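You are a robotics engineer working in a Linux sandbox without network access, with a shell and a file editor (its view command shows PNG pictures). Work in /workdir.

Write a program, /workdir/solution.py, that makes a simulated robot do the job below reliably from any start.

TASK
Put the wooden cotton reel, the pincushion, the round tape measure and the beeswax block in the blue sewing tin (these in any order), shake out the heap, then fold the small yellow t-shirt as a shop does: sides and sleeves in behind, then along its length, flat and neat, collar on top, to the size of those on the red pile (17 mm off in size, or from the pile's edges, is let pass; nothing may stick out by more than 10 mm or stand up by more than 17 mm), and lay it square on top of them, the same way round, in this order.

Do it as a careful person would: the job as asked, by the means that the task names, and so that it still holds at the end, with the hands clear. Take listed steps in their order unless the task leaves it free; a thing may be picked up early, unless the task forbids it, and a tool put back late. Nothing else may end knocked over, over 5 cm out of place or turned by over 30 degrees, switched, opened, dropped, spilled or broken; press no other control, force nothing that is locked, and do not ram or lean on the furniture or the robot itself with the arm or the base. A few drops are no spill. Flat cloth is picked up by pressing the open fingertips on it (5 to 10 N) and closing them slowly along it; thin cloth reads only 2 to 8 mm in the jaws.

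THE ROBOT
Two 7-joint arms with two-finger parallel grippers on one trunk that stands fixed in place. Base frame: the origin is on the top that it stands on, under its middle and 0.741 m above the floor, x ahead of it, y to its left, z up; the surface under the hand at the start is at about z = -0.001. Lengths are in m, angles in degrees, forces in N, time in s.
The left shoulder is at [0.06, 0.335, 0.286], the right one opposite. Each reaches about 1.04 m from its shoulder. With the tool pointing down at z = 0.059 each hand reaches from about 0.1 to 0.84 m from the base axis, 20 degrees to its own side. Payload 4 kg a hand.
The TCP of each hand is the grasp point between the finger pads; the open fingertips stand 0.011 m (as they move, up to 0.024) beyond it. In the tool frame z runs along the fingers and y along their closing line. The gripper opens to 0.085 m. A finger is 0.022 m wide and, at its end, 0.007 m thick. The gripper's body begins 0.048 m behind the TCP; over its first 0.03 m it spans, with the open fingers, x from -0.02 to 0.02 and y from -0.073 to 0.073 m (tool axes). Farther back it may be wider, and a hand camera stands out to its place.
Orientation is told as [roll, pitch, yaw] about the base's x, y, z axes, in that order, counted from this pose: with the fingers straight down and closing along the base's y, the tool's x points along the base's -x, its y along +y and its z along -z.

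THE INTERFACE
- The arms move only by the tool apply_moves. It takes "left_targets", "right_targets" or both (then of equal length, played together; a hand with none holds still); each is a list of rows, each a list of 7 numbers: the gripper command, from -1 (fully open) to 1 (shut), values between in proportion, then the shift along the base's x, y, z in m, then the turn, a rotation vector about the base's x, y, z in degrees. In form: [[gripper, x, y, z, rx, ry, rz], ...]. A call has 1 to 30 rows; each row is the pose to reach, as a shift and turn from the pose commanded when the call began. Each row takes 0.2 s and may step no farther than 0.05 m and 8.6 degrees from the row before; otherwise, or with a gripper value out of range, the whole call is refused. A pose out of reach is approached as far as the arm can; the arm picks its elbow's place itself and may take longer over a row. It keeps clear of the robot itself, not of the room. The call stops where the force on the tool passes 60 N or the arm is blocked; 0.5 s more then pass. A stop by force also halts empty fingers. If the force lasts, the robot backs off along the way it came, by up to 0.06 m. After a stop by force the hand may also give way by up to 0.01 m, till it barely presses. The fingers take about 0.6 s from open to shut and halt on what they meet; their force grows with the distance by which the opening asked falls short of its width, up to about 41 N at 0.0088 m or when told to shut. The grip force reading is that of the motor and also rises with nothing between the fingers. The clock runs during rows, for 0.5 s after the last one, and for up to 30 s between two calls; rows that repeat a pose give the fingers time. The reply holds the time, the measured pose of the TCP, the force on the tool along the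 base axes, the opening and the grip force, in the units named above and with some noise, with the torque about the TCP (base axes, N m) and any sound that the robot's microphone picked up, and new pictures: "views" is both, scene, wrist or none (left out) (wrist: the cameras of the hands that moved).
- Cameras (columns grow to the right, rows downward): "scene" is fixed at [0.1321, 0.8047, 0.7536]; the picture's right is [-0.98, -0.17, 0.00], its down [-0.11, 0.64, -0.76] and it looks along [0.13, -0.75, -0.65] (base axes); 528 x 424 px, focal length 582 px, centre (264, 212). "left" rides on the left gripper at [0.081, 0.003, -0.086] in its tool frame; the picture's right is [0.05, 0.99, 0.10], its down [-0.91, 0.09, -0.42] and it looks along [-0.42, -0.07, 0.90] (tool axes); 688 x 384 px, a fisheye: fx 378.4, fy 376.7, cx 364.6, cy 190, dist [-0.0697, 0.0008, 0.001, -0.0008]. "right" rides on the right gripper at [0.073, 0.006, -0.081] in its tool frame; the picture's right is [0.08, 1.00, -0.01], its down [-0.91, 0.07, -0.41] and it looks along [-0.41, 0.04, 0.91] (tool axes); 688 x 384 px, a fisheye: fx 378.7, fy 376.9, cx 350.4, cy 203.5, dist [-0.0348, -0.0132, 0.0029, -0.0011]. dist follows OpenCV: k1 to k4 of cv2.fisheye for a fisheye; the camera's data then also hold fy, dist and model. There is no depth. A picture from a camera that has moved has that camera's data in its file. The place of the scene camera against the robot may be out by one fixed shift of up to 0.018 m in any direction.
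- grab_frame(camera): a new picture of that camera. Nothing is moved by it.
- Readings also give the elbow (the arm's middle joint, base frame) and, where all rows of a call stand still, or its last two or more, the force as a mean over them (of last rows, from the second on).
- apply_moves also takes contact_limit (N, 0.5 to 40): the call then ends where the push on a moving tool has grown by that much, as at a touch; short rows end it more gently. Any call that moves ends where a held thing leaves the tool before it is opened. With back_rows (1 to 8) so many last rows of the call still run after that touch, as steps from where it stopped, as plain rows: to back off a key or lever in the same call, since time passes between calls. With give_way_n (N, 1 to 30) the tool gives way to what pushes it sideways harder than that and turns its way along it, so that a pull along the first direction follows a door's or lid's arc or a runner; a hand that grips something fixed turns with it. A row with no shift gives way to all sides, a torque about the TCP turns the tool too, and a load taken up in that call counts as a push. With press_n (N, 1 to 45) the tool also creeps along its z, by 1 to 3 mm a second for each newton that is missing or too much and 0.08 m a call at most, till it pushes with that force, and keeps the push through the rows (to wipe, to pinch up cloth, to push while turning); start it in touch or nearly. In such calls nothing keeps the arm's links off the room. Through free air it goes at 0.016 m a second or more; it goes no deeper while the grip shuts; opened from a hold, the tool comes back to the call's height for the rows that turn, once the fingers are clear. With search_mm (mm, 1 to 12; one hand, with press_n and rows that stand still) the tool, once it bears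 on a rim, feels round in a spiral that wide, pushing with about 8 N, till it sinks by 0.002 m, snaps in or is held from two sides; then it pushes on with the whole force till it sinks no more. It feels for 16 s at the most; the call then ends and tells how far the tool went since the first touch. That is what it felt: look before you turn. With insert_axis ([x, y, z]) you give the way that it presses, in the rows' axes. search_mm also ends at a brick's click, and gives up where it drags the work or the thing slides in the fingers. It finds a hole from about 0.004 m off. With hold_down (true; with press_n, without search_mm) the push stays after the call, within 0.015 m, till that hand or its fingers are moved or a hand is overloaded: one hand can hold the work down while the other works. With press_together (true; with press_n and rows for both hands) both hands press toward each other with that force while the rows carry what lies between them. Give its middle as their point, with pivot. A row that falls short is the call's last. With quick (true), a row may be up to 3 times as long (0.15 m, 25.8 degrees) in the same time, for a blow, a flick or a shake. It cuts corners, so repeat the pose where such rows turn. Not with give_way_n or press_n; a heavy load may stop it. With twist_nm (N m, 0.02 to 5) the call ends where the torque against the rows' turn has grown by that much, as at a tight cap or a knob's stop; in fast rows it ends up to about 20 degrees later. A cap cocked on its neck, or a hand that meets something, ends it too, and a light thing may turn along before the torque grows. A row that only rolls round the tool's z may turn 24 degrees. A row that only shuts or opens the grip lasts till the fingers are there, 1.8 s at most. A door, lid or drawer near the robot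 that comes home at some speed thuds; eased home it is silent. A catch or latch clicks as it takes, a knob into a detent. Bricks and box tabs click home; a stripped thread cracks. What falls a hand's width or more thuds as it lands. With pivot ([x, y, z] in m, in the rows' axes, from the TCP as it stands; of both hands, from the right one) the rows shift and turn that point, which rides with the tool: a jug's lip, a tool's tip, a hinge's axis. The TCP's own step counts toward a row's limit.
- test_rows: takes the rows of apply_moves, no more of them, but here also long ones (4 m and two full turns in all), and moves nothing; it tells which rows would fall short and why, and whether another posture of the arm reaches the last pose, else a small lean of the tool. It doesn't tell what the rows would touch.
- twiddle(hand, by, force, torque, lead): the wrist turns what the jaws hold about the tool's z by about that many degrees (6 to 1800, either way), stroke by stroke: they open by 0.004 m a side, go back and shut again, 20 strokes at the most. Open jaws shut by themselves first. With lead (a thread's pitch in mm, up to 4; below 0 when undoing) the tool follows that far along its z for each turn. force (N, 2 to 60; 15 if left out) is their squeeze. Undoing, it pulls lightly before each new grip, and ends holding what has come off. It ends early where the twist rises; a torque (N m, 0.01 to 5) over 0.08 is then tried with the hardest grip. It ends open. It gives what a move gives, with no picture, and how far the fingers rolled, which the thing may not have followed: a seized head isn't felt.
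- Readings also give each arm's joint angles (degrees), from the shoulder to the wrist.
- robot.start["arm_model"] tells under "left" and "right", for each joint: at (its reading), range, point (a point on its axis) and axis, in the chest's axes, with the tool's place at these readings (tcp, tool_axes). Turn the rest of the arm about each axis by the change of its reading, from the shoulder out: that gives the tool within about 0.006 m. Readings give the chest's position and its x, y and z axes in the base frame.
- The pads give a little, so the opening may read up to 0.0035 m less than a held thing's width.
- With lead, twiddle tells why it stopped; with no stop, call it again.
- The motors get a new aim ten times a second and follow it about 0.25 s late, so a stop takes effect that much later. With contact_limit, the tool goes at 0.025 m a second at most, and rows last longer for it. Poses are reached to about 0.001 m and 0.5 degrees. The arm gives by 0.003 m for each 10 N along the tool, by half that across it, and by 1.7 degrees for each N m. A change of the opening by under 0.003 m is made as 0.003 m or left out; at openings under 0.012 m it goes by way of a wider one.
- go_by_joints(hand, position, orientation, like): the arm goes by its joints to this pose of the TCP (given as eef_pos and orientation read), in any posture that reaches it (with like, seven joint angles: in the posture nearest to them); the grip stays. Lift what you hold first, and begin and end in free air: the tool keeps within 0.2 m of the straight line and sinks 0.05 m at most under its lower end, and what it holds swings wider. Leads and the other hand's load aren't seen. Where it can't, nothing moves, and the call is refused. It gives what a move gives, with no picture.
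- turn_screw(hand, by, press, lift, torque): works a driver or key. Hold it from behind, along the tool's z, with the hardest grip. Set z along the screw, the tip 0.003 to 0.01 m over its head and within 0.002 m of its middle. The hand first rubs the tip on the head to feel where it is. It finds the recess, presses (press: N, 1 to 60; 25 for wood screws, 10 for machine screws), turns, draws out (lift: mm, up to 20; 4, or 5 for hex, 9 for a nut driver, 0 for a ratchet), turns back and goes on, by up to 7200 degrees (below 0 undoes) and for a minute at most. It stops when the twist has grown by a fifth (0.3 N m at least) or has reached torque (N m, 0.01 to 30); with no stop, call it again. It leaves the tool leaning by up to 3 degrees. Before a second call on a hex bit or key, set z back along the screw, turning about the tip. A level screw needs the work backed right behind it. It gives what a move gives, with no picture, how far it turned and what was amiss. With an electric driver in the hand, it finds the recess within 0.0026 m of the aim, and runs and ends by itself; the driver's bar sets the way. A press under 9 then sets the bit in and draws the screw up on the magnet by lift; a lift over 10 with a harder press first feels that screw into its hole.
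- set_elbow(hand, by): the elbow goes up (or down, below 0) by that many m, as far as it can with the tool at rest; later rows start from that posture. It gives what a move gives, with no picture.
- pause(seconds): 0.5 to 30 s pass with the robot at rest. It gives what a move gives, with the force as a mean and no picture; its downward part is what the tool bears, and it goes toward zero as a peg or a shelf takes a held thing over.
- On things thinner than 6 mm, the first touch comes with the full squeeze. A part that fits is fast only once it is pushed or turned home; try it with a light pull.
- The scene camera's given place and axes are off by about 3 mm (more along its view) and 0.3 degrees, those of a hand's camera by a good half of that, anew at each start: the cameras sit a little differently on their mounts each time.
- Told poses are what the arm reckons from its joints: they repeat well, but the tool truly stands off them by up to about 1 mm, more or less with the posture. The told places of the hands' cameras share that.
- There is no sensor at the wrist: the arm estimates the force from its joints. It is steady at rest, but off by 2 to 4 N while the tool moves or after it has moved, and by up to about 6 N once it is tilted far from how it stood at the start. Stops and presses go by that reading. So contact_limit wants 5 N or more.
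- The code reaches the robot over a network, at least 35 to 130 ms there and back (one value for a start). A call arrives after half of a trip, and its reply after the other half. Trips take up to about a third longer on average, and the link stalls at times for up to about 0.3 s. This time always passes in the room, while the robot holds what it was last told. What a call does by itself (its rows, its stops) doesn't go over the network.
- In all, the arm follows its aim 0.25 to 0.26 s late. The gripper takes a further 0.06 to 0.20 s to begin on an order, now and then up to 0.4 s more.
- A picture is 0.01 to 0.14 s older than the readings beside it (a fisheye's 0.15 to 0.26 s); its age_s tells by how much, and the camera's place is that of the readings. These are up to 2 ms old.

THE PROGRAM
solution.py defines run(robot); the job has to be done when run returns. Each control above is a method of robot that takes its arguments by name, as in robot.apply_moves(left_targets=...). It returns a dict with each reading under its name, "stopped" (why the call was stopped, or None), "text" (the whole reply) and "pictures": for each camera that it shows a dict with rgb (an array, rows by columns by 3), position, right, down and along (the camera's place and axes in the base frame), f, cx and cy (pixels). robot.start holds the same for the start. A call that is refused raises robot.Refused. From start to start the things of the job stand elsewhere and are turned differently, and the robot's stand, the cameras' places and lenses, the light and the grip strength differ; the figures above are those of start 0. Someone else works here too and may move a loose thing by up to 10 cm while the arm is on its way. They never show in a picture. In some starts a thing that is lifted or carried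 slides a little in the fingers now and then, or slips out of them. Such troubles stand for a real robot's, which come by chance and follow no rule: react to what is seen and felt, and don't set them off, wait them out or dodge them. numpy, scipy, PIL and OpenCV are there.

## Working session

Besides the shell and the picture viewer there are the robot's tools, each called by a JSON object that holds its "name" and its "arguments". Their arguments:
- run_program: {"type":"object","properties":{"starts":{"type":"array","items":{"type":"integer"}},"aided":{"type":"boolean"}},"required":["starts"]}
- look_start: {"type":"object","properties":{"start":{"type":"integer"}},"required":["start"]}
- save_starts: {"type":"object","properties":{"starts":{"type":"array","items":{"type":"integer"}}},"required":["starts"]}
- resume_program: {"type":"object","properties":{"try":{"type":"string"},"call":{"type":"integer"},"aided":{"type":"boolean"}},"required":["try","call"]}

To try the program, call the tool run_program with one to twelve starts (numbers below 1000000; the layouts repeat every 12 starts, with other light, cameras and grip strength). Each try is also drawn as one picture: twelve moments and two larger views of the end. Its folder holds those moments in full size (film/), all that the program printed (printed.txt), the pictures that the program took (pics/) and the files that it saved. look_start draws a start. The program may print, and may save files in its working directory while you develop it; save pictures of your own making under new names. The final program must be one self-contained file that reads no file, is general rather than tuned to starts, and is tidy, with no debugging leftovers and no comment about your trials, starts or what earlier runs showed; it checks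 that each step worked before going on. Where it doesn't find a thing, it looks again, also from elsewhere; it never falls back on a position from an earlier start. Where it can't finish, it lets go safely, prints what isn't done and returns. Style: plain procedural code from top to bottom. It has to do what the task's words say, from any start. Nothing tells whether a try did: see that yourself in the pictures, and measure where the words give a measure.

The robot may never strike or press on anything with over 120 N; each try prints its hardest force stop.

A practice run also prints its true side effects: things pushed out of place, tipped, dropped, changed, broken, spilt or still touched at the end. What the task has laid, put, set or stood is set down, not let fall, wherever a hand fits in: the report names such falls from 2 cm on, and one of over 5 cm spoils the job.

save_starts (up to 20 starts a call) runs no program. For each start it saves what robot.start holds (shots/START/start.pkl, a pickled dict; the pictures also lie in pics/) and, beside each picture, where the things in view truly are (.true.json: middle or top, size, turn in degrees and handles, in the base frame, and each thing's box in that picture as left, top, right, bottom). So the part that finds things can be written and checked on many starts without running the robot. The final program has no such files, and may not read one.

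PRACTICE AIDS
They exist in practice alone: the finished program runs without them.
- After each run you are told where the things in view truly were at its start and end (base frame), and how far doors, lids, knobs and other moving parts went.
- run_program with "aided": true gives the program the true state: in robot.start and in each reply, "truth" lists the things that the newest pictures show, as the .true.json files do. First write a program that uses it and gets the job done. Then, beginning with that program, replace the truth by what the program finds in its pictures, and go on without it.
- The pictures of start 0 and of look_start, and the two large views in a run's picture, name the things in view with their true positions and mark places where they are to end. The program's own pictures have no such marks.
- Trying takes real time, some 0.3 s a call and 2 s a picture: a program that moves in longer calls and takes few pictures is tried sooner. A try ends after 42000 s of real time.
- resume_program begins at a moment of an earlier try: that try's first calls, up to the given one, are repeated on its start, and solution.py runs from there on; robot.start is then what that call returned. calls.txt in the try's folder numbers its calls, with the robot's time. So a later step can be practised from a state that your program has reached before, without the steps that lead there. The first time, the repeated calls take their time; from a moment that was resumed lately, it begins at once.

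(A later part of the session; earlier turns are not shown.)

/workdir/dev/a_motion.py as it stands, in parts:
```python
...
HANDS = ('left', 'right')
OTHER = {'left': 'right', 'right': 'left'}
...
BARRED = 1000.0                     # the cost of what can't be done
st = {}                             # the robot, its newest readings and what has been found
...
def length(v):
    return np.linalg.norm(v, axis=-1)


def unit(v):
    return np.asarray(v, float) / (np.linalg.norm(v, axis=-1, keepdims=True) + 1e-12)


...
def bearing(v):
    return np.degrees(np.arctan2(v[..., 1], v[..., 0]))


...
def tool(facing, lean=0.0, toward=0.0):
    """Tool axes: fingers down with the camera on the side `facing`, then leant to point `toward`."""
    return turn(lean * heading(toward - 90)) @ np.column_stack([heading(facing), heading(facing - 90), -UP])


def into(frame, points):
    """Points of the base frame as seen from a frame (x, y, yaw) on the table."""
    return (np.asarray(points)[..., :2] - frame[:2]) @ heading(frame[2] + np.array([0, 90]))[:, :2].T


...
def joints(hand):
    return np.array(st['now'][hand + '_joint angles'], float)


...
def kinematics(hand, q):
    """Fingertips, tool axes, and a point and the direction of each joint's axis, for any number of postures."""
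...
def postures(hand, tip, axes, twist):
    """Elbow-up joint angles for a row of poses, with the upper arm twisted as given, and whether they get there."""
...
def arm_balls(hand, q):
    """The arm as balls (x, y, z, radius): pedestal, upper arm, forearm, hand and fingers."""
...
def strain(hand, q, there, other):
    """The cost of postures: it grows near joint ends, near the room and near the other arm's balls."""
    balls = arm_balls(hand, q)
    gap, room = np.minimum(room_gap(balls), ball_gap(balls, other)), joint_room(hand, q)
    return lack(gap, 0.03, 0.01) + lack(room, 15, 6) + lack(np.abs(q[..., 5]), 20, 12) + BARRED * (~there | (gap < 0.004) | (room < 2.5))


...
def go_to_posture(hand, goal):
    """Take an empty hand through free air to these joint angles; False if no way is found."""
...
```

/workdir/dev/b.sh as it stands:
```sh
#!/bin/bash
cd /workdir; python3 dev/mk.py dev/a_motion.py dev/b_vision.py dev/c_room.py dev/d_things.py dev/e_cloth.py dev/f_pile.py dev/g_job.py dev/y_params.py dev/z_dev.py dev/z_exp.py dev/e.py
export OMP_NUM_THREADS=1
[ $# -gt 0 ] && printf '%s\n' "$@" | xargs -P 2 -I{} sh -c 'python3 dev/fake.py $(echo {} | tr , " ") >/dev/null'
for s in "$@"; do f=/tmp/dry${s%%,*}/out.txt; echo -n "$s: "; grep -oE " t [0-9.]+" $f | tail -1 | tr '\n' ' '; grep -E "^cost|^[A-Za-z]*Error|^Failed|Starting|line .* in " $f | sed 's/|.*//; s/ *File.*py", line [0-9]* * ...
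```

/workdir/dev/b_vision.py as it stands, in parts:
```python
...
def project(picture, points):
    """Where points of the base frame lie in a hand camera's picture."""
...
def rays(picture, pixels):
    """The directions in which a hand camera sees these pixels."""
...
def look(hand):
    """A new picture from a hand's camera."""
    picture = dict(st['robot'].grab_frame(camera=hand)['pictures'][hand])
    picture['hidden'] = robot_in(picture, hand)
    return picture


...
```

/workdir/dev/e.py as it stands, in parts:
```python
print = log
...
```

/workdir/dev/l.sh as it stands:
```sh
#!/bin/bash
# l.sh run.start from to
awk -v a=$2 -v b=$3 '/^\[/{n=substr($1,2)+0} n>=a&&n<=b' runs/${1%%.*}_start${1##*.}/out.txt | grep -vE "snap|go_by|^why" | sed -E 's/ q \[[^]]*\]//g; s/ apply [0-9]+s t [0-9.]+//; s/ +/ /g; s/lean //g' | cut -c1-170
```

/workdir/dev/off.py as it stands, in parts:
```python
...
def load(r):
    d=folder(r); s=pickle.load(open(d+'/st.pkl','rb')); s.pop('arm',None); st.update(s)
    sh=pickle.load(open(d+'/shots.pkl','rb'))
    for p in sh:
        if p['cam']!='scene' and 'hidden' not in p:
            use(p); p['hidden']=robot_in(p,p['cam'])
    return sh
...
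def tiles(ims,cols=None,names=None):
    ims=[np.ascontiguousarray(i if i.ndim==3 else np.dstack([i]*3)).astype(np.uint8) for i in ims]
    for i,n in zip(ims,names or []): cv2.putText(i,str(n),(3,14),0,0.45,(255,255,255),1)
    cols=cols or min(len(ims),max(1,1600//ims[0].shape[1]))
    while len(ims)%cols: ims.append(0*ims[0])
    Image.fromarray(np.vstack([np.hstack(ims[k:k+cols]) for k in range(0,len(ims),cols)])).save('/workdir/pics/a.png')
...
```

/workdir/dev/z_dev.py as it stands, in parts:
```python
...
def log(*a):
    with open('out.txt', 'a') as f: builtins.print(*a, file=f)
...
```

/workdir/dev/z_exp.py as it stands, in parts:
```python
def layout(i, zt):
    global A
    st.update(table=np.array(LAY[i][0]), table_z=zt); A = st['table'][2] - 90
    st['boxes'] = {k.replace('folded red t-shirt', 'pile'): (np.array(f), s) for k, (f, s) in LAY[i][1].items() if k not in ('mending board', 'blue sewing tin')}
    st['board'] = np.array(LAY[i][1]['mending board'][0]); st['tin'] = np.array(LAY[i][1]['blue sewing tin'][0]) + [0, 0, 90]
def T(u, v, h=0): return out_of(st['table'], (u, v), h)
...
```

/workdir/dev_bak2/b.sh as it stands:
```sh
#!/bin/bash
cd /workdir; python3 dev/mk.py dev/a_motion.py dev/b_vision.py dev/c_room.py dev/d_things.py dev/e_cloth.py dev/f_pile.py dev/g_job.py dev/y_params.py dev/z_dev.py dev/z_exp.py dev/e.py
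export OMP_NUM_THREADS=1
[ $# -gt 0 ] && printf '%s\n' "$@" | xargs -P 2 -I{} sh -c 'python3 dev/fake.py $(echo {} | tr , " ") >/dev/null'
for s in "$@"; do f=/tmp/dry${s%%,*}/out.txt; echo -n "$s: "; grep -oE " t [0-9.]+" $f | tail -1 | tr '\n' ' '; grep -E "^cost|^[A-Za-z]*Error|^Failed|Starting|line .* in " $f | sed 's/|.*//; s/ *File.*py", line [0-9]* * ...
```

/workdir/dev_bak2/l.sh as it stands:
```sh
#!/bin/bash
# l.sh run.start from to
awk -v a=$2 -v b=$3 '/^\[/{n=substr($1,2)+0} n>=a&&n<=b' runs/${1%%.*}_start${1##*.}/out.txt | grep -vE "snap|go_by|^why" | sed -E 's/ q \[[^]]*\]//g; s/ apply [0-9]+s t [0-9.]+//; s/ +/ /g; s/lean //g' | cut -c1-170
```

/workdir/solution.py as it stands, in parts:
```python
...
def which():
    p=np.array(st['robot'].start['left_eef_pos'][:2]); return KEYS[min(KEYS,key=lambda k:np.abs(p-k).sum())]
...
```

```bash
cd /workdir && ls runs | tr '\n' ' '; python3 - <<'E'
import glob,json
n=0
for f in sorted(glob.glob('runs/*/pics/*.json')):
    if 'true' in f: continue
    try: d=json.load(open(f))
    except: continue
    a=d.get('along')
    if a and a[2]>-0.2: print(f,[round(x,2) for x in a],[round(x,2) for x in d['position']]); n+=1
    if n>25: break
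E
```

```text
002_start1 004_start0 005_start8 006_start11 006_start2 006_start7 006_start9 008_start20 008_start32 008_start44 008_start8 009_start8 010_start8 011_start8 012_start8 013_start8 014_start20 014_start32 014_start44 014_start56 015_start20 015_start32 015_start44 015_start56 015_start68 015_start8 015_start80 015_start92 016_start20 016_start32 016_start44 016_start8 017_start20 017_start32 017_start44 017_start56 017_start68 017_start8 018_start20 018_start32 018_start44 018_start56 018_start68 018_start8 018_start80 018_start92 019_start68 020_start68 021_start68 022_start68 023_start0 023_start1 023_start10 023_start11 023_start2 023_start3 023_start4 023_start5 023_start6 023_start7 023_start9 024_start68 025_start68 026_start68 027_start68 028_start68 029_start0 029_start1 029_start10 029_start11 029_start2 029_start3 029_start4 029_start5 029_start6 029_start7 029_start8 029_start9 030_start0 030_start1 030_start10 030_start11 030_start2 030_start3 030_start4 030_start5 030_start6 030_start7 030_start8 030_start9 031_start0 031_start1 031_start10 031_start11 031_start2 031_start3 031_start4 031_start5 031_start6 031_start7 031_start8 031_start9 032_start0 032_start11 032_start16 032_start19 032_start2 032_start28 032_start31 032_start4 032_start5 032_start6 032_start7 032_start9 runs/010_start8/pics/006_left.json [0.75, -0.66, 0.04] [0.25, 0.17, 0.88]
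runs/010_start8/pics/008_left.json [0.78, 0.62, 0.13] [0.27, 0.51, 0.87]
runs/010_start8/pics/011_left.json [0.58, 0.79, 0.22] [0.23, 0.59, 0.71]
```

```bash
cd /workdir && python3 - <<'E'
import glob,json
from PIL import Image
import numpy as np
L=[]
for f in sorted(glob.glob('runs/*/pics/*.json')):
    if 'true' in f or 'scene' in f: continue
    try: d=json.load(open(f))
    except: continue
    a=d.get('along')
    if a and a[2]>-0.55: L.append(f); print(f,[round(x,2) for x in a],[round(x,2) for x in d['position']])
E
```

```text
runs/009_start8/pics/007_left.json [0.52, -0.8, -0.3] [0.23, -0.02, 0.62]
runs/009_start8/pics/009_left.json [0.89, -0.34, -0.3] [0.32, 0.04, 0.52]
runs/009_start8/pics/012_left.json [0.95, -0.02, -0.3] [0.36, 0.15, 0.52]
runs/009_start8/pics/014_left.json [0.94, 0.13, -0.32] [0.36, 0.22, 0.53]
runs/009_start8/pics/016_left.json [0.92, 0.19, -0.33] [0.36, 0.24, 0.54]
runs/010_start8/pics/006_left.json [0.75, -0.66, 0.04] [0.25, 0.17, 0.88]
runs/010_start8/pics/008_left.json [0.78, 0.62, 0.13] [0.27, 0.51, 0.87]
runs/010_start8/pics/011_left.json [0.58, 0.79, 0.22] [0.23, 0.59, 0.71]
runs/015_start32/pics/017_left.json [0.48, -0.73, -0.48] [0.26, 0.22, 0.76]
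```

```bash
cd /workdir && python3 - <<'E'
exec(open('/workdir/dev/off.py').read())
fs=['runs/010_start8/pics/006_left','runs/010_start8/pics/008_left','runs/010_start8/pics/011_left','runs/009_start8/pics/012_left','runs/009_start8/pics/016_left','runs/015_start32/pics/017_left']
tiles([np.array(Image.open(f+'.png').convert('RGB')) for f in fs],2,fs)
E
```

```text
(no output)
```

View /workdir/pics/a.png

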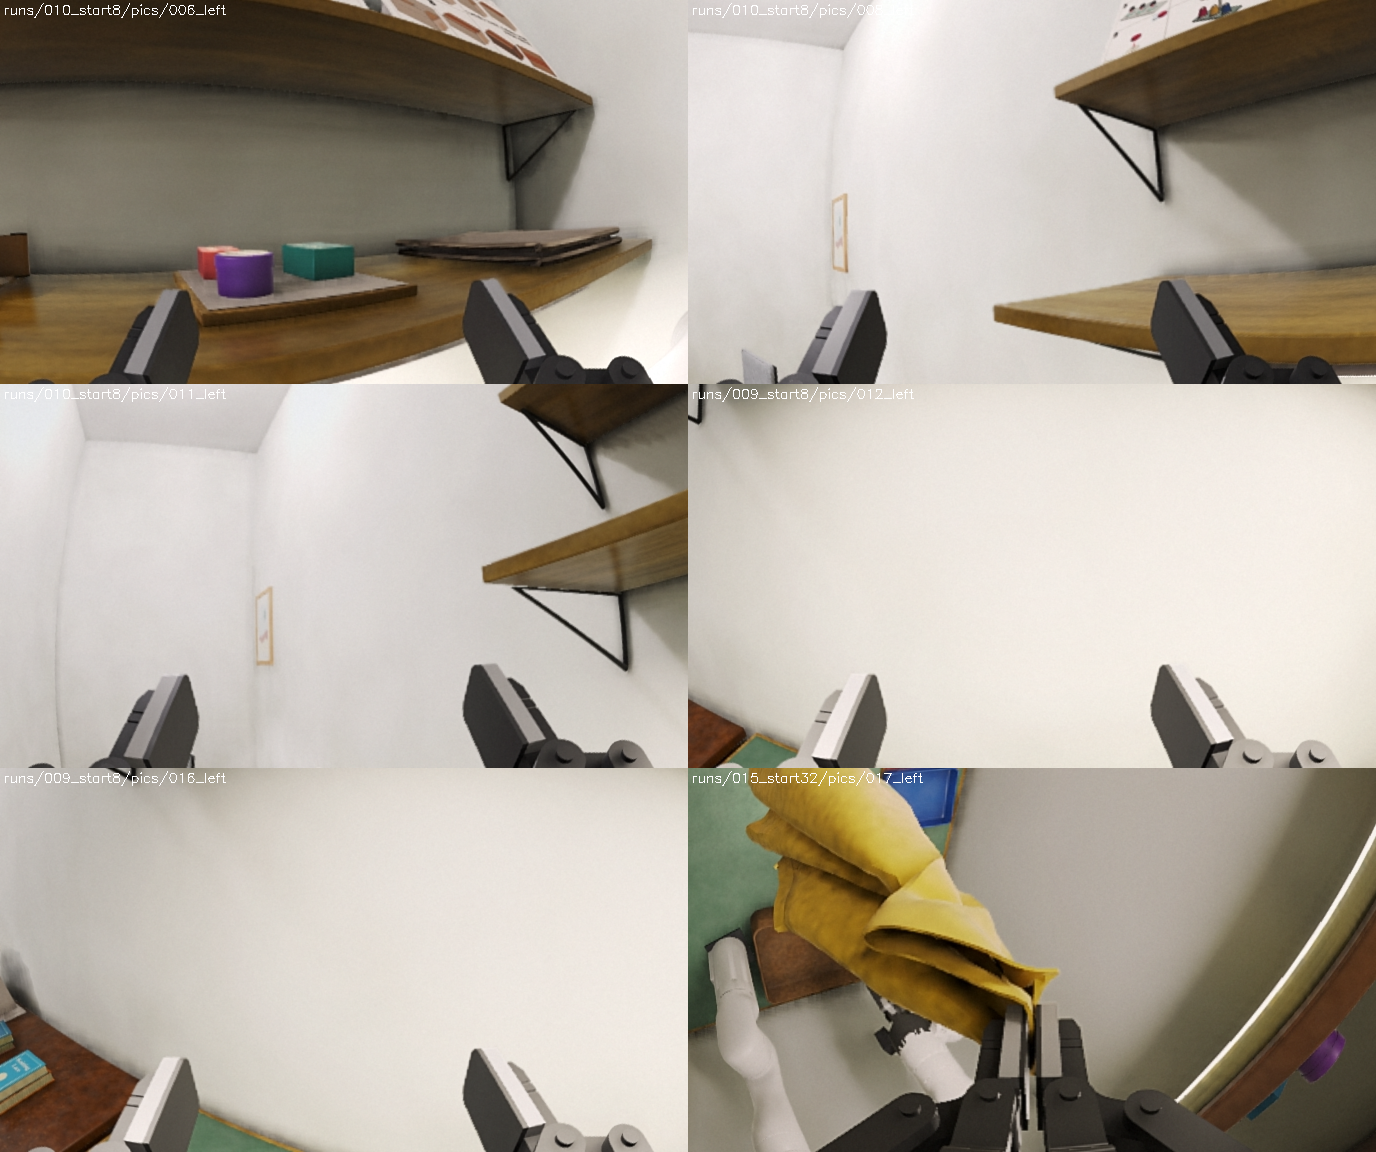

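```bash
cd /workdir && cp dev/e.py dev/e_main.py && cat > dev/e_lamp.py <<'E'
def main():
    n, zt = which(); layout(n % 12, zt); st['gap'] = {h: 0.085 for h in HANDS}
    for hand, (u0, v0, h0), (u1, v1, h1) in (('left', (0.85, 0.35, 0.6), (1.3, 0.28, 0.76)), ('left', (0.9, 0.45, 0.7), (0.95, 0.28, 0.76)), ('left', (1.1, 0.15, 0.6), (1.3, 0.3, 0.76)),
                                             ('right', (0.6, 0.35, 0.6), (0.2, 0.28, 0.76)), ('right', (0.45, 0.5, 0.72), (0.3, 0.28, 0.76))):
        eyes = np.array([T(u0 + a, v0 + b, h0 + c) for a in (-0.2, -0.1, 0, 0.1, 0.2) for b in (-0.08, 0, 0.08) for c in (-0.1, -0.05, 0)])
        d = T(u1, v1, h1) - eyes
        axes = np.array([tool(bearing(x), np.degrees(np.arccos(-unit(x)[2])) + 12, bearing(x)) for x in d])
        q, there = postures(hand, eyes, axes, 0)
        cost = strain(hand, q, there, arm_balls(OTHER[hand], joints(OTHER[hand]))) + 20 * length(eyes - T(u0, v0, h0))
        for i in np.argsort(cost)[:6]:
            if cost[i] < BARRED and go_to_posture(hand, q[i]): log('## cost', cost[i], into(st['table'], eyes[i]), eyes[i][2]); look(hand); break
SHELF_HEIGHT = 0.73
E
cp dev/e_lamp.py dev/e.py; dev/b.sh 8 0; grep -h "##" /tmp/dry{8,0}/out.txt
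```

```text
8:  t 8.0 
0: 
## cost 7.509073855406941 [1.3  0.23] 0.6Traceback (most recent call last):
  File "/workdir/dev/fake.py", line 34, in <module>
    G['run'](Robot(int(sys.argv[1]),reading,truth)); print(open('out.txt').read().splitlines()[-2][:150])
                                                           ~~~~~~~~~~~~~~~~~~~~~~~~~~~~~~~~~~~^^^^
IndexError: list index out of range
```

```bash
cd /workdir && cat > dev/e_lamp.py <<'E'
def main():
    n, zt = which(); layout(n % 12, zt); st['gap'] = {h: 0.085 for h in HANDS}
    rng = np.random.default_rng(0)
    for hand, e, t in (('left', (0.95, 0.3, 0.55), (1.3, 0.28, 0.76)), ('left', (0.9, 0.5, 0.62), (1.0, 0.28, 0.76)), ('left', (1.2, 0.15, 0.5), (1.25, 0.3, 0.76)),
                                             ('right', (0.5, 0.3, 0.5), (0.2, 0.28, 0.76)), ('right', (0.45, 0.55, 0.62), (0.3, 0.28, 0.76))):
        q = rng.uniform([-120, -30, -80, 20, -170, -110, -170], [120, 80, 80, 135, 170, 110, 170], (60000, 7))
        tip, axes, _, _ = kinematics(hand, q); cam = st['camera'][hand]
        eye = tip + axes @ cam['position']; d = axes @ rays(cam, [cam['cx'], 0.7 * cam['cy']])
        c = 30 * length(eye - T(*e)) + 20 * length(d - unit(T(*t) - eye)); k = np.argsort(c)[:400]
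        q, eye = q[k], eye[k]; cost = c[k] + strain(hand, q, np.ones(len(q), bool), arm_balls(OTHER[hand], joints(OTHER[hand])))
        for i in np.argsort(cost)[:10]:
            if cost[i] < BARRED and go_to_posture(hand, q[i]): log('## cost', cost[i], into(st['table'], eye[i]), eye[i][2]); look(hand); break
SHELF_HEIGHT = 0.73
E
cp dev/e_lamp.py dev/e.py; dev/b.sh 8 0; grep -h "##" /tmp/dry{8,0}/out.txt
```

```text
8:  t 20.0 
0:  t 44.0 
## cost 5.039982332574697 [0.933 0.347] 0.6657809388763549
## cost 6.829519065368539 [1.069 0.462] 0.6298246987618056
## cost 7.531451486154432 [1.222 0.163] 0.5932156651106453
## cost 9.026796279519035 [0.391 0.279] 0.5713933458876312
## cost 7.870106941910442 [0.439 0.4  ] 0.5601518458655613
## cost 3.9815639622933237 [0.933 0.33 ] 0.5971789056730169
## cost 4.7784060265972865 [0.863 0.53 ] 0.6533843488532318
## cost 7.064662147244828 [1.089 0.254] 0.41571458511910764
## cost 13.99552100197625 [0.312 0.445] 0.6084856507293013
## cost 5.403851784381163 [0.419 0.45 ] 0.7182806490024337
```

{"name": "run_program", "arguments": {"starts": [0,8], "aided": true}}

```text
start 0: the program ran to its end; ended at 71 s after 34 calls; force stops 0; side effects: none; picture: runs/033_start0/film.png
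truly, at the start (base frame, m): wooden cotton reel middle [0.423, 0.25, 0.031], turned 168.0 degrees; blue sewing tin inside top [0.415, 0.13, 0.014], turned 97.0 degrees; pincushion middle [0.454, 0.296, 0.03], turned 8.0 degrees; round tape measure middle [0.363, 0.304, 0.019], turned -3.0 degrees; beeswax block middle [0.333, 0.249, 0.02], turned 60.0 degrees; small yellow t-shirt middle [0.125, 0.166, 0.031], its own corners (two of the hem, then the upper outer ends) [[0.135, 0.086, 0.001], [0.121, 0.158, 0.001], [0.223, 0.223, 0.0], [0.051, 0.104, 0.0]], the middle of its top edge [0.142, 0.253, 0.005], 21% lying open; blue sewing tin middle [0.415, 0.13, 0.028], turned 97.0 degrees; mending board middle [0.407, 0.199, 0.005], turned -83.0 degrees; folded red t-shirt middle [0.081, 0.527, 0.031], turned -99.0 degrees; dark willow basket middle [0.402, -0.233, 0.037], turned 14.0 degrees; folded red t-shirt middle [0.08, 0.523, 0.009], turned -101.0 degrees
truly, at the end (base frame, m): wooden cotton reel middle [0.423, 0.25, 0.031], turned 168.0 degrees; blue sewing tin inside top [0.415, 0.13, 0.014], turned 97.0 degrees; pincushion middle [0.454, 0.296, 0.03], turned 8.0 degrees; round tape measure middle [0.363, 0.304, 0.019], turned -3.0 degrees; beeswax block middle [0.333, 0.249, 0.02], turned 60.0 degrees; small yellow t-shirt middle [0.125, 0.166, 0.031], its own corners (two of the hem, then the upper outer ends) [[0.135, 0.086, 0.001], [0.121, 0.158, 0.001], [0.223, 0.223, 0.0], [0.051, 0.104, 0.0]], the middle of its top edge [0.142, 0.253, 0.005], 21% lying open

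start 8: the program ran to its end; ended at 57 s after 21 calls; force stops 0; side effects: none; picture: runs/033_start8/film.png
truly, at the start (base frame, m): wooden cotton reel middle [0.518, -0.006, 0.032], turned -38.0 degrees; blue sewing tin inside top [0.421, -0.092, 0.015], turned 76.0 degrees; pincushion middle [0.519, 0.073, 0.031], turned 48.0 degrees; round tape measure middle [0.454, 0.085, 0.02], turned 134.0 degrees; beeswax block middle [0.406, 0.021, 0.021], turned -32.0 degrees; small yellow t-shirt middle [0.178, -0.023, 0.032], its own corners (two of the hem, then the upper outer ends) [[0.179, -0.104, 0.001], [0.174, -0.031, 0.001], [0.283, 0.022, 0.001], [0.098, -0.076, 0.001]], the middle of its top edge [0.205, 0.061, 0.006], 21% lying open; blue sewing tin middle [0.421, -0.092, 0.029], turned 76.0 degrees; mending board middle [0.451, -0.027, 0.006], turned -110.0 degrees; folded red t-shirt middle [0.273, 0.348, 0.031], turned -115.0 degrees; folded red t-shirt middle [0.271, 0.339, 0.01], turned -117.0 degrees; dark willow basket middle [0.268, -0.4, 0.038], turned -14.0 degrees
truly, at the end (base frame, m): wooden cotton reel middle [0.518, -0.006, 0.032], turned -38.0 degrees; blue sewing tin inside top [0.421, -0.092, 0.015], turned 76.0 degrees; pincushion middle [0.519, 0.073, 0.031], turned 48.0 degrees; round tape measure middle [0.454, 0.085, 0.02], turned 134.0 degrees; beeswax block middle [0.406, 0.021, 0.021], turned -32.0 degrees; small yellow t-shirt middle [0.178, -0.023, 0.032], its own corners (two of the hem, then the upper outer ends) [[0.179, -0.104, 0.001], [0.174, -0.031, 0.001], [0.283, 0.022, 0.001], [0.098, -0.076, 0.001]], the middle of its top edge [0.205, 0.061, 0.006], 21% lying open
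```

```bash
cd /workdir && cp dev/e_main.py dev/e.py && cat > /tmp/lamp.py <<'E'
exec(open('/workdir/dev/off.py').read())
ims=[];names=[]
def line(im,p,a,b,c):
    P=np.array([T(*x) for x in np.linspace(a,b,80)]); ok=unit(P-p['position'])@p['along']>0.35
    for px in project(p,P[ok]): cv2.circle(im,tuple(px.astype(int).tolist()),1,c,-1)
U0,U1,V0,V1,H=eval(sys.argv[1])
for r in ('033.0','033.8'):
    for p in load(r):
        im=p['rgb'].copy()
        line(im,p,(0,0.34,0.785),(1.45,0.34,0.785),(255,0,0))
        for v in (V0,V1): line(im,p,(U0,v,H),(U1,v,H),(0,0,255))
        ims.append(im); names.append(f"{r} {into(st['table'],p['position']).round(2)} {p['position'][2]:.2f}")
tiles(ims[:8],2,names)
E
python3 /tmp/lamp.py "0.1,1.35,0.26,0.31,0.76"
```

```text
Traceback (most recent call last):
  File "/tmp/lamp.py", line 10, in <module>
    line(im,p,(0,0.34,0.785),(1.45,0.34,0.785),(255,0,0))
    ~~~~^^^^^^^^^^^^^^^^^^^^^^^^^^^^^^^^^^^^^^^^^^^^^^^^^
  File "/tmp/lamp.py", line 4, in line
    P=np.array([T(*x) for x in np.linspace(a,b,80)]); ok=unit(P-p['position'])@p['along']>0.35
                ^
NameError: name 'T' is not defined
```

View /workdir/pics/a.png

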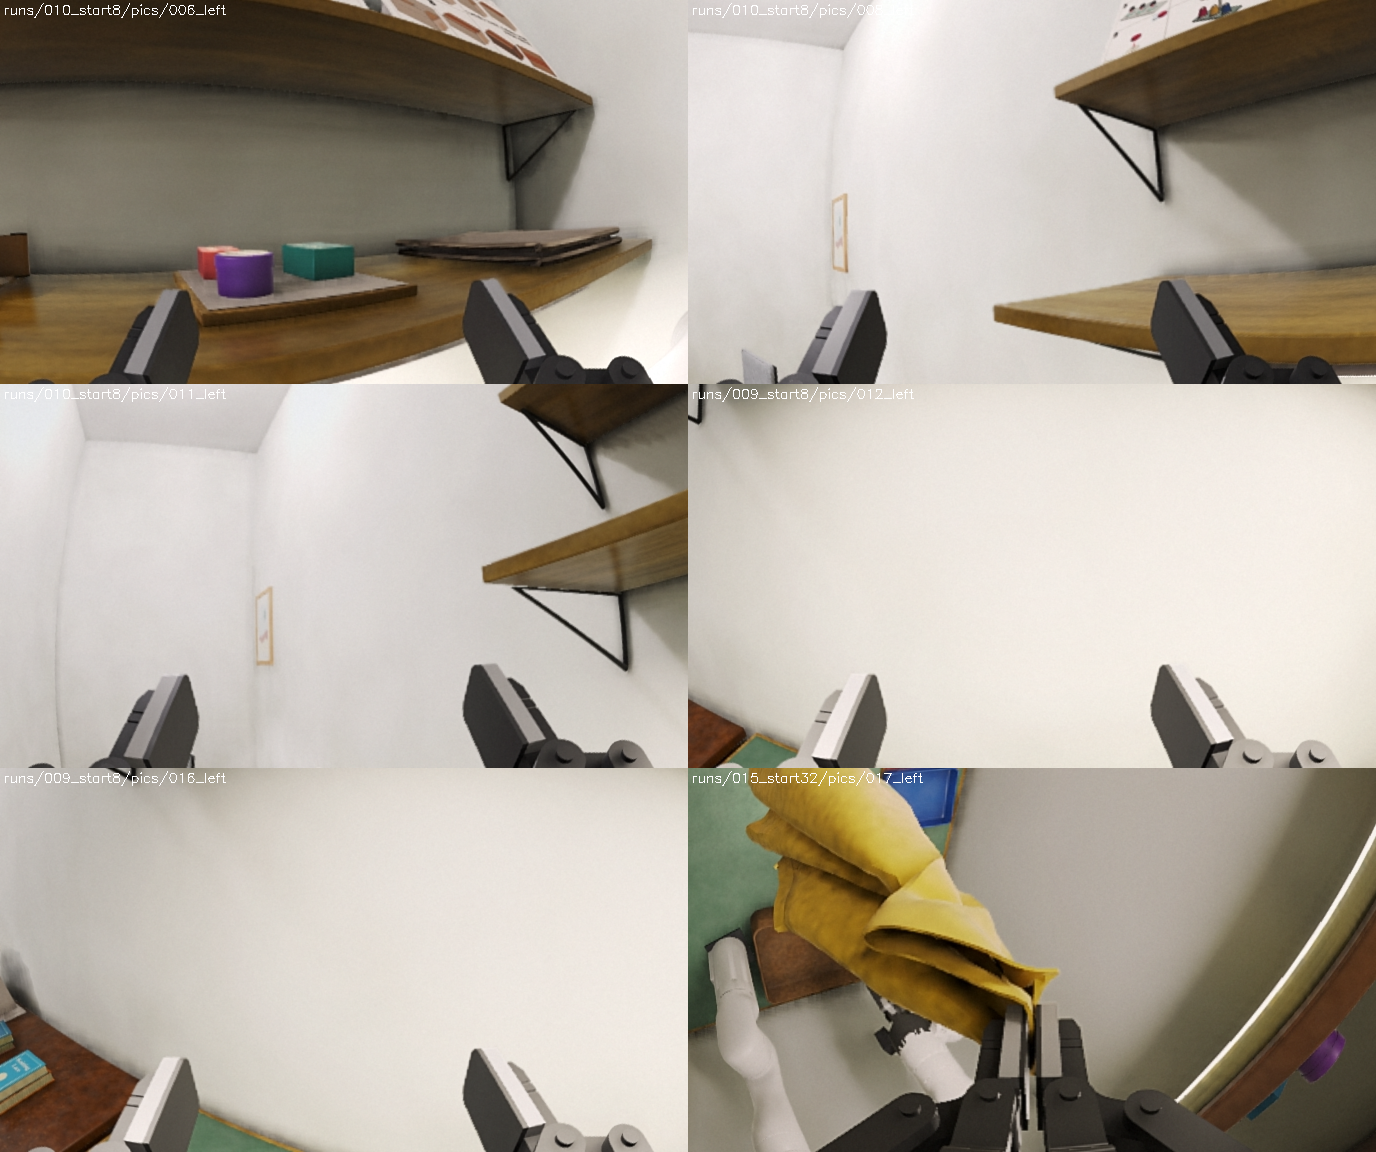

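```bash
cd /workdir && echo "def T(u,v,h=0): return out_of(st['table'],(u,v),h)" >> dev/off.py && python3 /tmp/lamp.py "0.1,1.35,0.26,0.31,0.76"
```

```text
(no output)
```

View /workdir/pics/a.png

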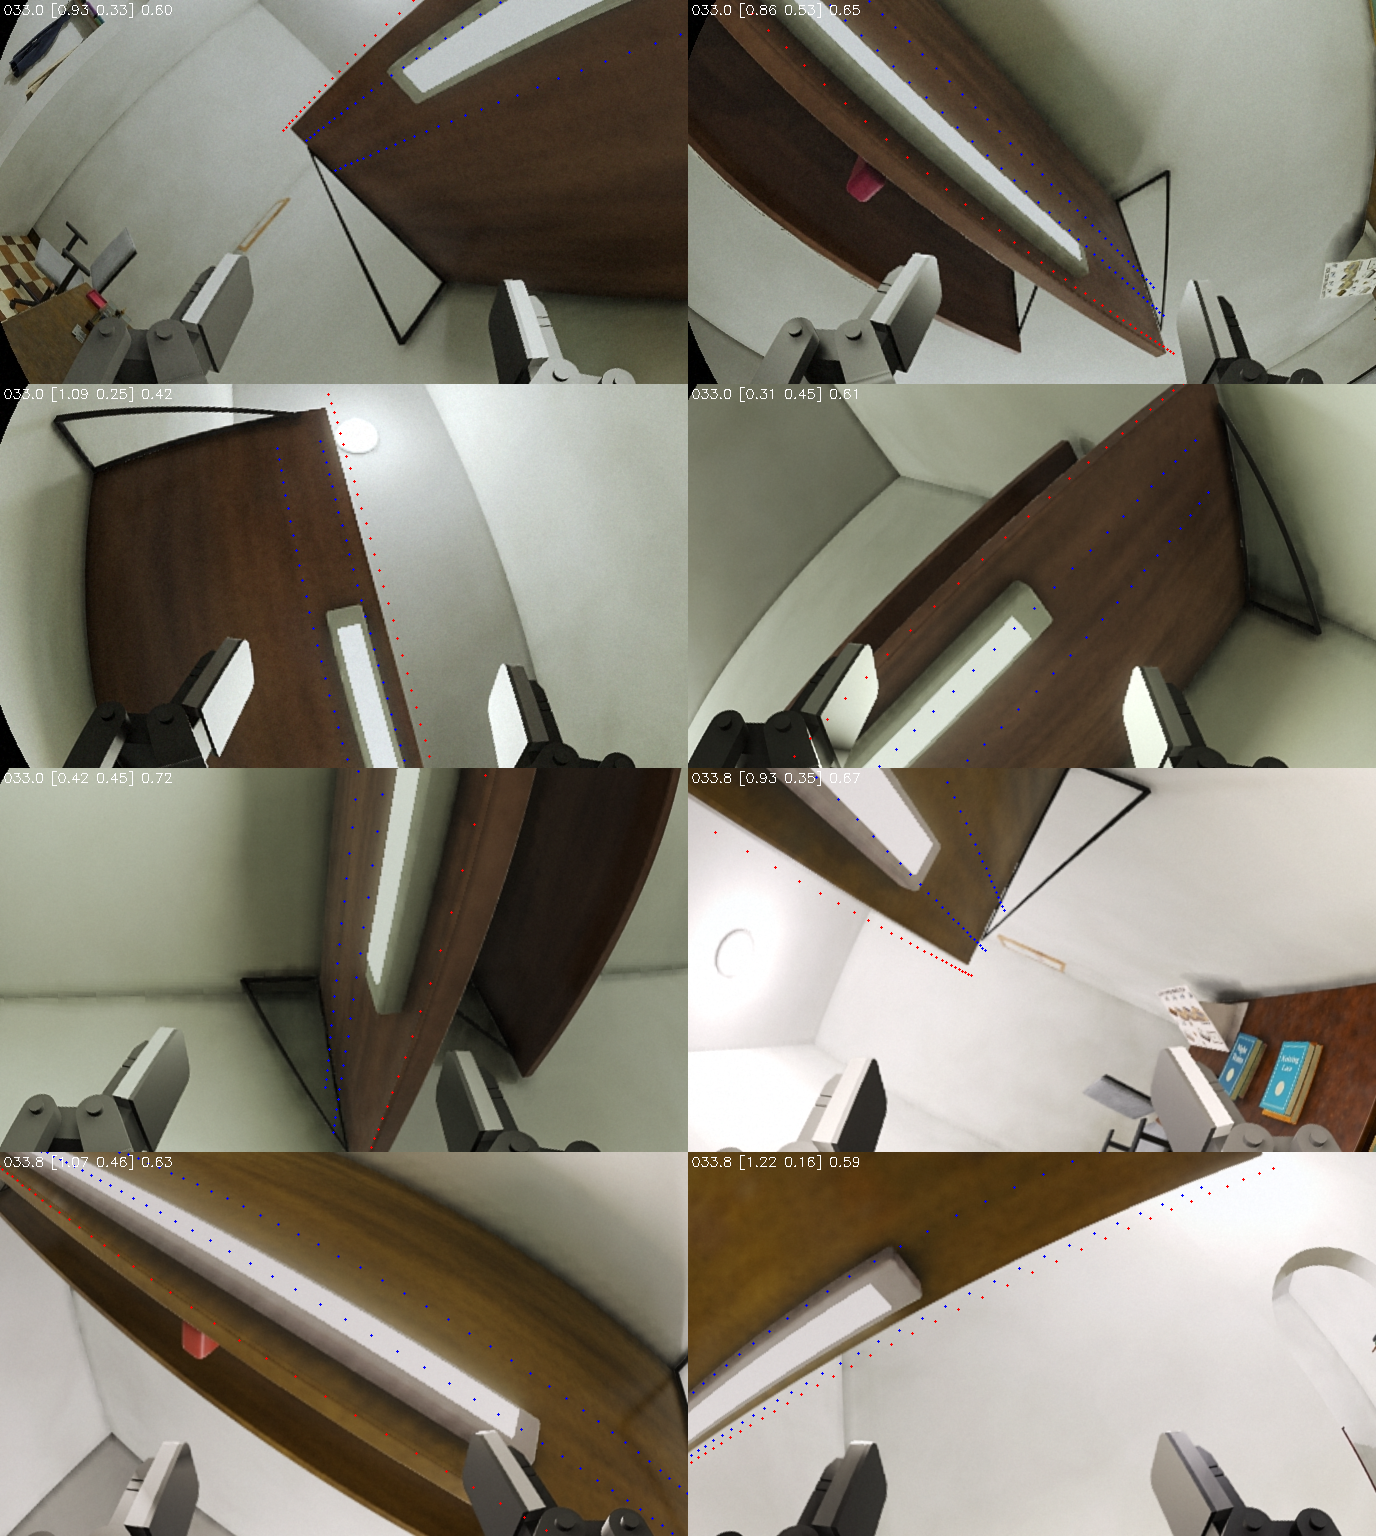

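```bash
cd /workdir && cat > /tmp/tri.py <<'E'
exec(open('/workdir/dev/off.py').read())
R=[]
for r in ('033.0','033.8'):
    for p in load(r): R.append((p,st['table'].copy(),st['table_z']))
def tri(obs):
    A=np.zeros((3,3));b=np.zeros(3);L=[]
    for k,px in obs:
        p,t,z=R[k]; o=np.r_[into(t,p['position']),p['position'][2]-z]; e=p['position']+rays(p,px); d=unit(np.r_[into(t,e),e[2]-z]-o)
        M=np.eye(3)-np.outer(d,d);A+=M;b+=M@o;L.append((M,o))
    x=np.linalg.solve(A,b); return x,[round(float(length(M@(x-o)))*1000,1) for M,o in L]
print('strip L',tri([(0,(410,82)),(1,(395,254)),(2,(350,241)),(5,(236,91)),(7,(192,144)),(6,(518,272))]))
print('strip R',tri([(3,(334,242)),(4,(374,212))]))
print('shelf L',tri([(0,(292,128)),(2,(326,24)),(5,(280,195)),(1,(476,353))]))
print('body L front',tri([(0,(389,74)),(2,(361,221)),(5,(230,122)),(7,(233,143))]))
print('body L back',tri([(0,(415,102)),(2,(328,227)),(5,(252,76)),(6,(538,268))]))
# closest approaches of elbows/forearms in all logged postures
import re
out=[]
for d in sorted(glob.glob('runs/03[0-2]*')+glob.glob('runs/029*')):
    try: s=pickle.load(open(d+'/st.pkl','rb'))
    except: continue
    s.pop('arm',None); st.update(s)
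    for l in open(d+'/out.txt'):
        for h,q in re.findall(r'\| ([lr]) \[.*?q \[([^\]]*)\]',l):
            h={'l':'left','r':'right'}[h]; b=arm_balls(h,np.array(eval(q),float))[5:]; uv=into(st['table'],b); H=b[:,2]-st['table_z']
            g=np.sqrt(np.maximum(np.abs(uv[:,0]-0.725)-0.44,0)**2+np.maximum(np.abs(uv[:,1]-0.29)-0.017,0)**2+np.maximum(0.772-H,0)**2)-b[:,3]
            k=g.argmin(); out.append((round(g[k],3),d[5:],l[:6],h,int(k),uv[k].round(3).tolist(),round(H[k],3)))
for o in sorted(out)[:25]: print(*o)
E
python3 /tmp/tri.py
```

```text
strip L (array([1.146, 0.295, 0.773]), [3.6, 5.6, 3.6, 3.7, 4.6, 2.7])
strip R (array([0.283, 0.301, 0.771]), [2.8, 2.8])
shelf L (array([1.436, 0.332, 0.795]), [2.7, 2.3, 6.1, 4.4])
body L front (array([1.162, 0.309, 0.776]), [2.7, 2.9, 1.5, 2.6])
body L back (array([1.162, 0.278, 0.775]), [3.8, 1.1, 4.7, 1.9])
-0.004 032_start19 [6] go left 4 [0.969, 0.316] 0.715
-0.002 031_start7 [191]  left 4 [1.012, 0.308] 0.712
-0.002 031_start7 [246]  left 4 [0.984, 0.288] 0.712
-0.002 031_start7 [283]  left 4 [0.99, 0.286] 0.712
-0.002 031_start7 [288]  left 4 [0.986, 0.31] 0.712
-0.002 031_start7 [301]  left 4 [0.99, 0.315] 0.712
-0.002 031_start7 [45] g left 4 [0.999, 0.305] 0.712
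-0.002 031_start7 [81] g left 4 [0.992, 0.285] 0.712
-0.002 032_start7 [164]  left 4 [0.987, 0.302] 0.712
-0.002 032_start7 [210]  left 4 [0.991, 0.307] 0.712
-0.002 032_start7 [223]  left 4 [0.988, 0.314] 0.712
-0.002 032_start7 [227]  left 4 [1.01, 0.306] 0.712
-0.001 031_start11 [171]  left 4 [1.014, 0.311] 0.711
-0.001 031_start7 [190]  left 4 [0.962, 0.293] 0.711
-0.001 031_start7 [254]  left 4 [0.982, 0.274] 0.711
-0.001 032_start11 [160]  left 4 [1.012, 0.309] 0.711
-0.001 032_start7 [119]  left 4 [1.017, 0.319] 0.712
-0.001 032_start7 [167]  left 4 [1.005, 0.317] 0.712
-0.001 032_start7 [89] g left 4 [1.002, 0.316] 0.712
0.0 031_start7 [117]  left 4 [1.022, 0.274] 0.71
-0.0 031_start7 [170]  left 4 [1.024, 0.316] 0.711
-0.0 032_start7 [180]  left 4 [0.993, 0.322] 0.712
0.001 031_start7 [150]  left 4 [1.05, 0.308] 0.709
0.001 032_start11 [91] a left 4 [1.035, 0.296] 0.709
0.001 032_start19 [55] g left 4 [1.037, 0.332] 0.713
```

```bash
cd /workdir && python3 dev/sc.py 0.3 0.85 c6 :2,3,4,5,6,7 032.2 032.9 032.28 032.4 032.16:0,1,2,3,4,5
```

```text
(no output)
```

View /workdir/pics/a.png

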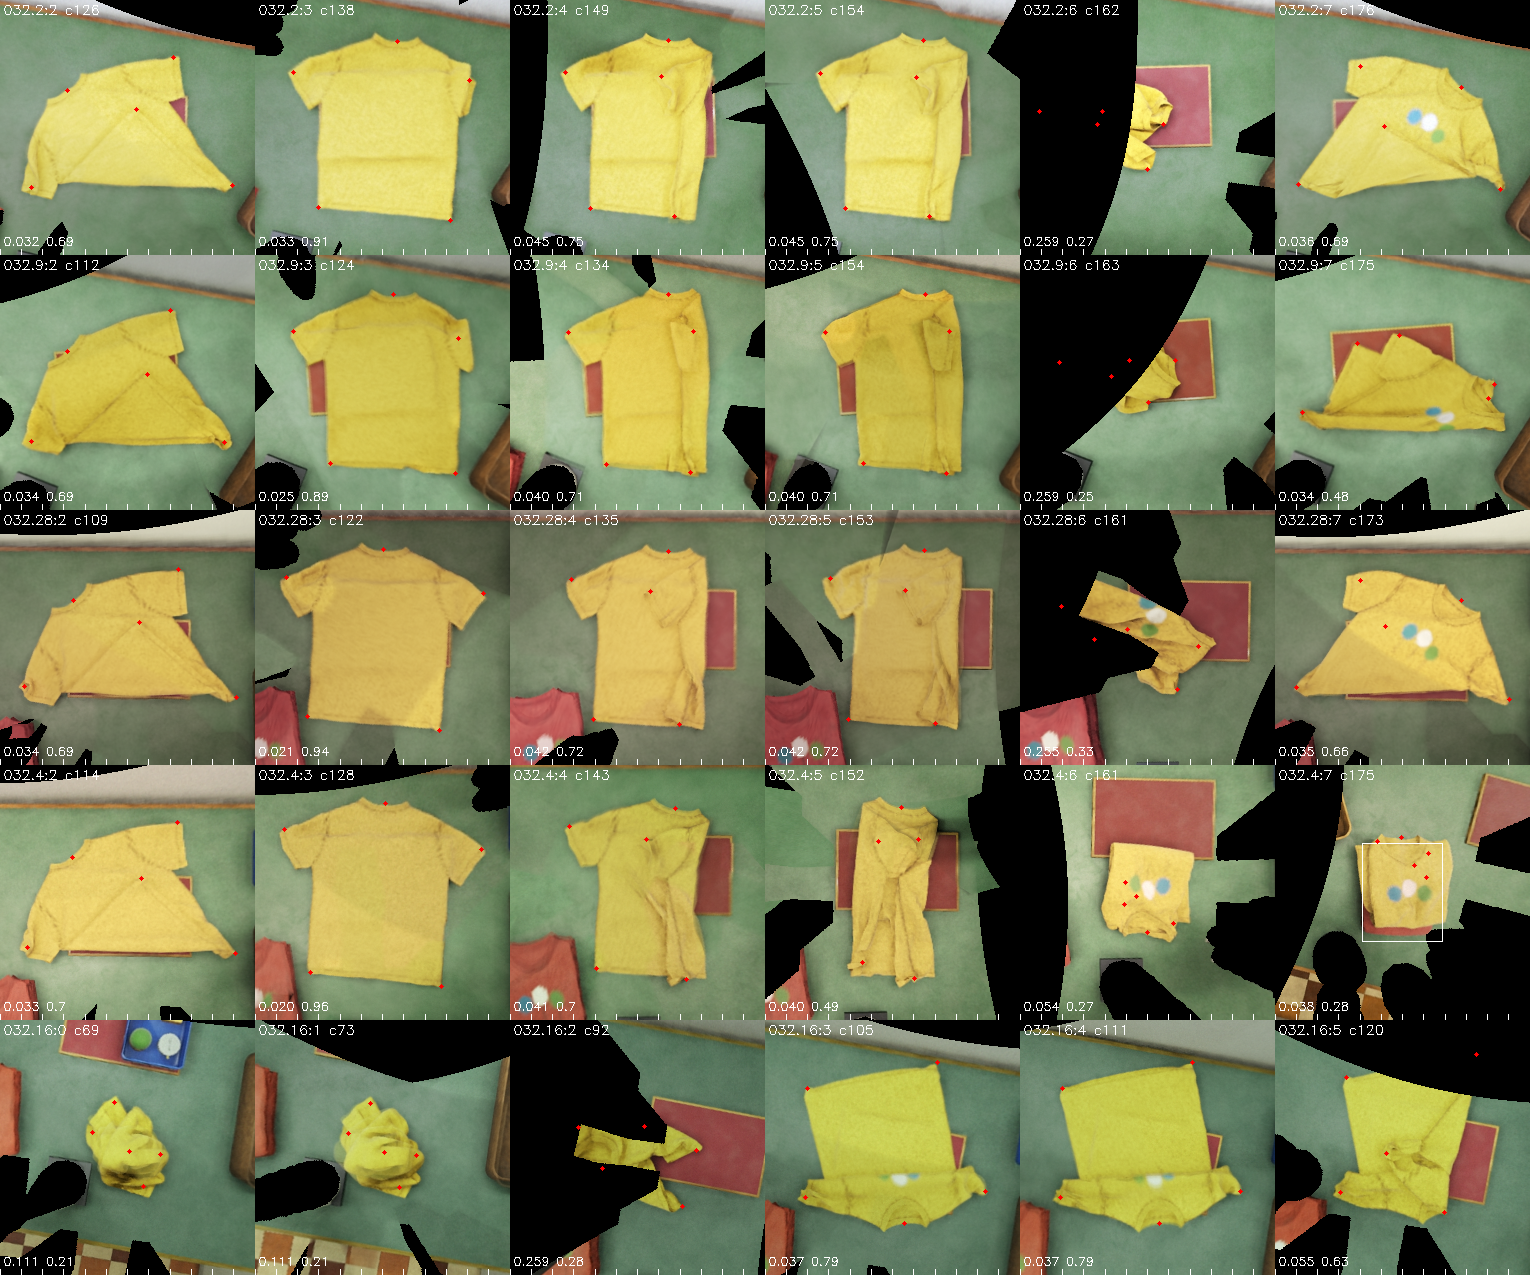

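```bash
cd /workdir && dev/l.sh 032.9 135 152; echo; dev/l.sh 032.28 136 150; echo; dev/l.sh 032.2 139 149; grep -hE "survey|choose" runs/032_start{2,9,28}/out.txt
```

```text
[138] +1.1 | l [0.4 0.431 0.01 ] 0 gap 0.0405 F [1.7, -0.7, 3.9] | r [0.175 0.251 0.001] 8 gap 0.04 F [0.0, 2.2, 0.4]
[139] +2.6 | l [0.407 0.413 0.002] 0 gap 0.0 F [-0.1, 0.4, 4.1] | r [ 0.181 0.235 -0.006] 8 gap 0.0033 F [-2.3, 4.1, 5.8]
[140] +1.3 | l [0.407 0.412 0.014] 0 gap 0.0249 F [-0.1, -0.4, 1.3]
[141] +1.5 | l [0.402 0.423 0.01 ] 0 gap 0.04 F [-0.3, -0.1, 2.0]
[142] +2.5 | l [0.41 0.406 0.004] 0 gap 0.0 F [-1.2, 2.0, 8.5]
[143] +1.2 | l [0.409 0.404 0.013] 0 gap 0.0249 F [0.3, -1.1, 1.2]
[144] +0.9 | l [0.405 0.416 0.011] 0 gap 0.04 F [2.2, 0.3, 3.6]
[145] +2.6 | l [0.413 0.398 0.004] 0 gap 0.0 F [-0.7, 1.1, 7.4]
[146] +1.1 | l [0.412 0.397 0.014] 0 gap 0.0249 F [0.9, -0.3, 2.4]
Starting again with the shirt: the fingers find no cloth
[147] +1.6 | r [ 0.181 0.235 -0.006] 8 gap 0.0352 F [-0.1, 1.3, 1.6]
[148] +1.3 | r [0.181 0.232 0.111] 8 gap 0.0352 F [-1.4, 1.3, -0.3]

[139] +1.9 | l [ 0.273 -0.223 0.05 ] 0 gap 0.0396 F [-1.8, 1.7, -0.8] | r [ 0.555 -0.162 0.007] 0 gap 0.0396 F [-0.3, 0.9, 0.2]
[140] +2.6 | l [ 0.272 -0.242 0.037] 0 gap 0.0 F [-1.4, 1.1, -1.1] | r [ 0.555 -0.179 0.001] 0 gap 0.003 F [1.8, 2.6, 8.3]
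[141] +2.2 | l [ 0.272 -0.243 0.048] 0 gap 0.0248 F [-1.3, 0.0, -0.7]
[142] +0.9 | l [ 0.273 -0.231 0.052] 0 gap 0.04 F [-1.3, 0.7, 0.2]
[143] +2.6 | l [ 0.271 -0.251 0.036] 0 gap 0.0 F [-2.1, 1.4, 1.2]
[144] +1.4 | l [ 0.271 -0.251 0.049] 0 gap 0.0248 F [-0.3, 0.2, -1.2]
[145] +1.2 | l [ 0.272 -0.239 0.049] 0 gap 0.04 F [-1.4, -0.1, -0.6]
[146] +2.6 | l [ 0.27 -0.259 0.035] 0 gap 0.0 F [-0.8, 0.9, -2.2]
[147] +1.4 | l [ 0.27 -0.259 0.047] 0 gap 0.0248 F [-0.5, -0.2, -0.6]
Starting again with the shirt: the fingers find no cloth
[148] +1.6 | r [ 0.555 -0.179 0.001] 0 gap 0.0344 F [0.0, 0.2, 1.6]
[149] +1.5 | r [ 0.554 -0.182 0.118] 0 gap 0.0348 F [0.3, 1.3, -2.2]

[142] +2.0 | l [ 0.56 -0.001 -0. ] 0 gap 0.0403 F [1.7, -0.6, 0.4] | r [ 0.272 -0.01 -0.001] 0 gap 0.0409 F [0.0, -0.5, 0.9]
[143] +2.7 | l [ 0.559 0.016 -0.004] 1 gap 0.0017 F [1.3, -3.0, 6.0] | r [ 0.27 0.009 -0.004] 0 gap 0.0023 F [-0.8, -3.6, 9.5]
[144] +3.0 | l [0.521 0.203 0.013] 30 gap 0.0017 F [0.2, -0.7, -0.5] | r [0.25 0.103 0.002] 22 gap 0.0023 F [-0.4, -1.0, 2.7]
[145] +3.4 | l [0.518 0.229 0.115] 30 gap 0.0248 F [1.2, 0.3, -0.4] | r [0.246 0.131 0.107] 22 gap 0.0251 F [0.7, 0.0, -0.3]
## see_cloth call 149 
Starting again with the shirt: a side is not folded in straight
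## survey call 14 (array([ 0.725, -0.419, 93.   ]), np.float64(-0.0088))
## choose_place call 83 (array([0.61, 0.31]), np.float64(10.0), array([0.067, 0.   ]))
## survey call 14 (array([  0.751,  -0.312, 101.25 ]), np.float64(-0.00879981722992858))
## choose_place call 75 (array([0.565, 0.295]), np.float64(10.0), array([0.04, 0.02]))
## survey call 16 (array([ 0.702, -1.028, 89.25 ]), np.float64(-0.001099963445918905))
## choose_place call 74 (array([0.64 , 0.295]), np.float64(0.0), array([ 0.067, -0.02 ]))
```

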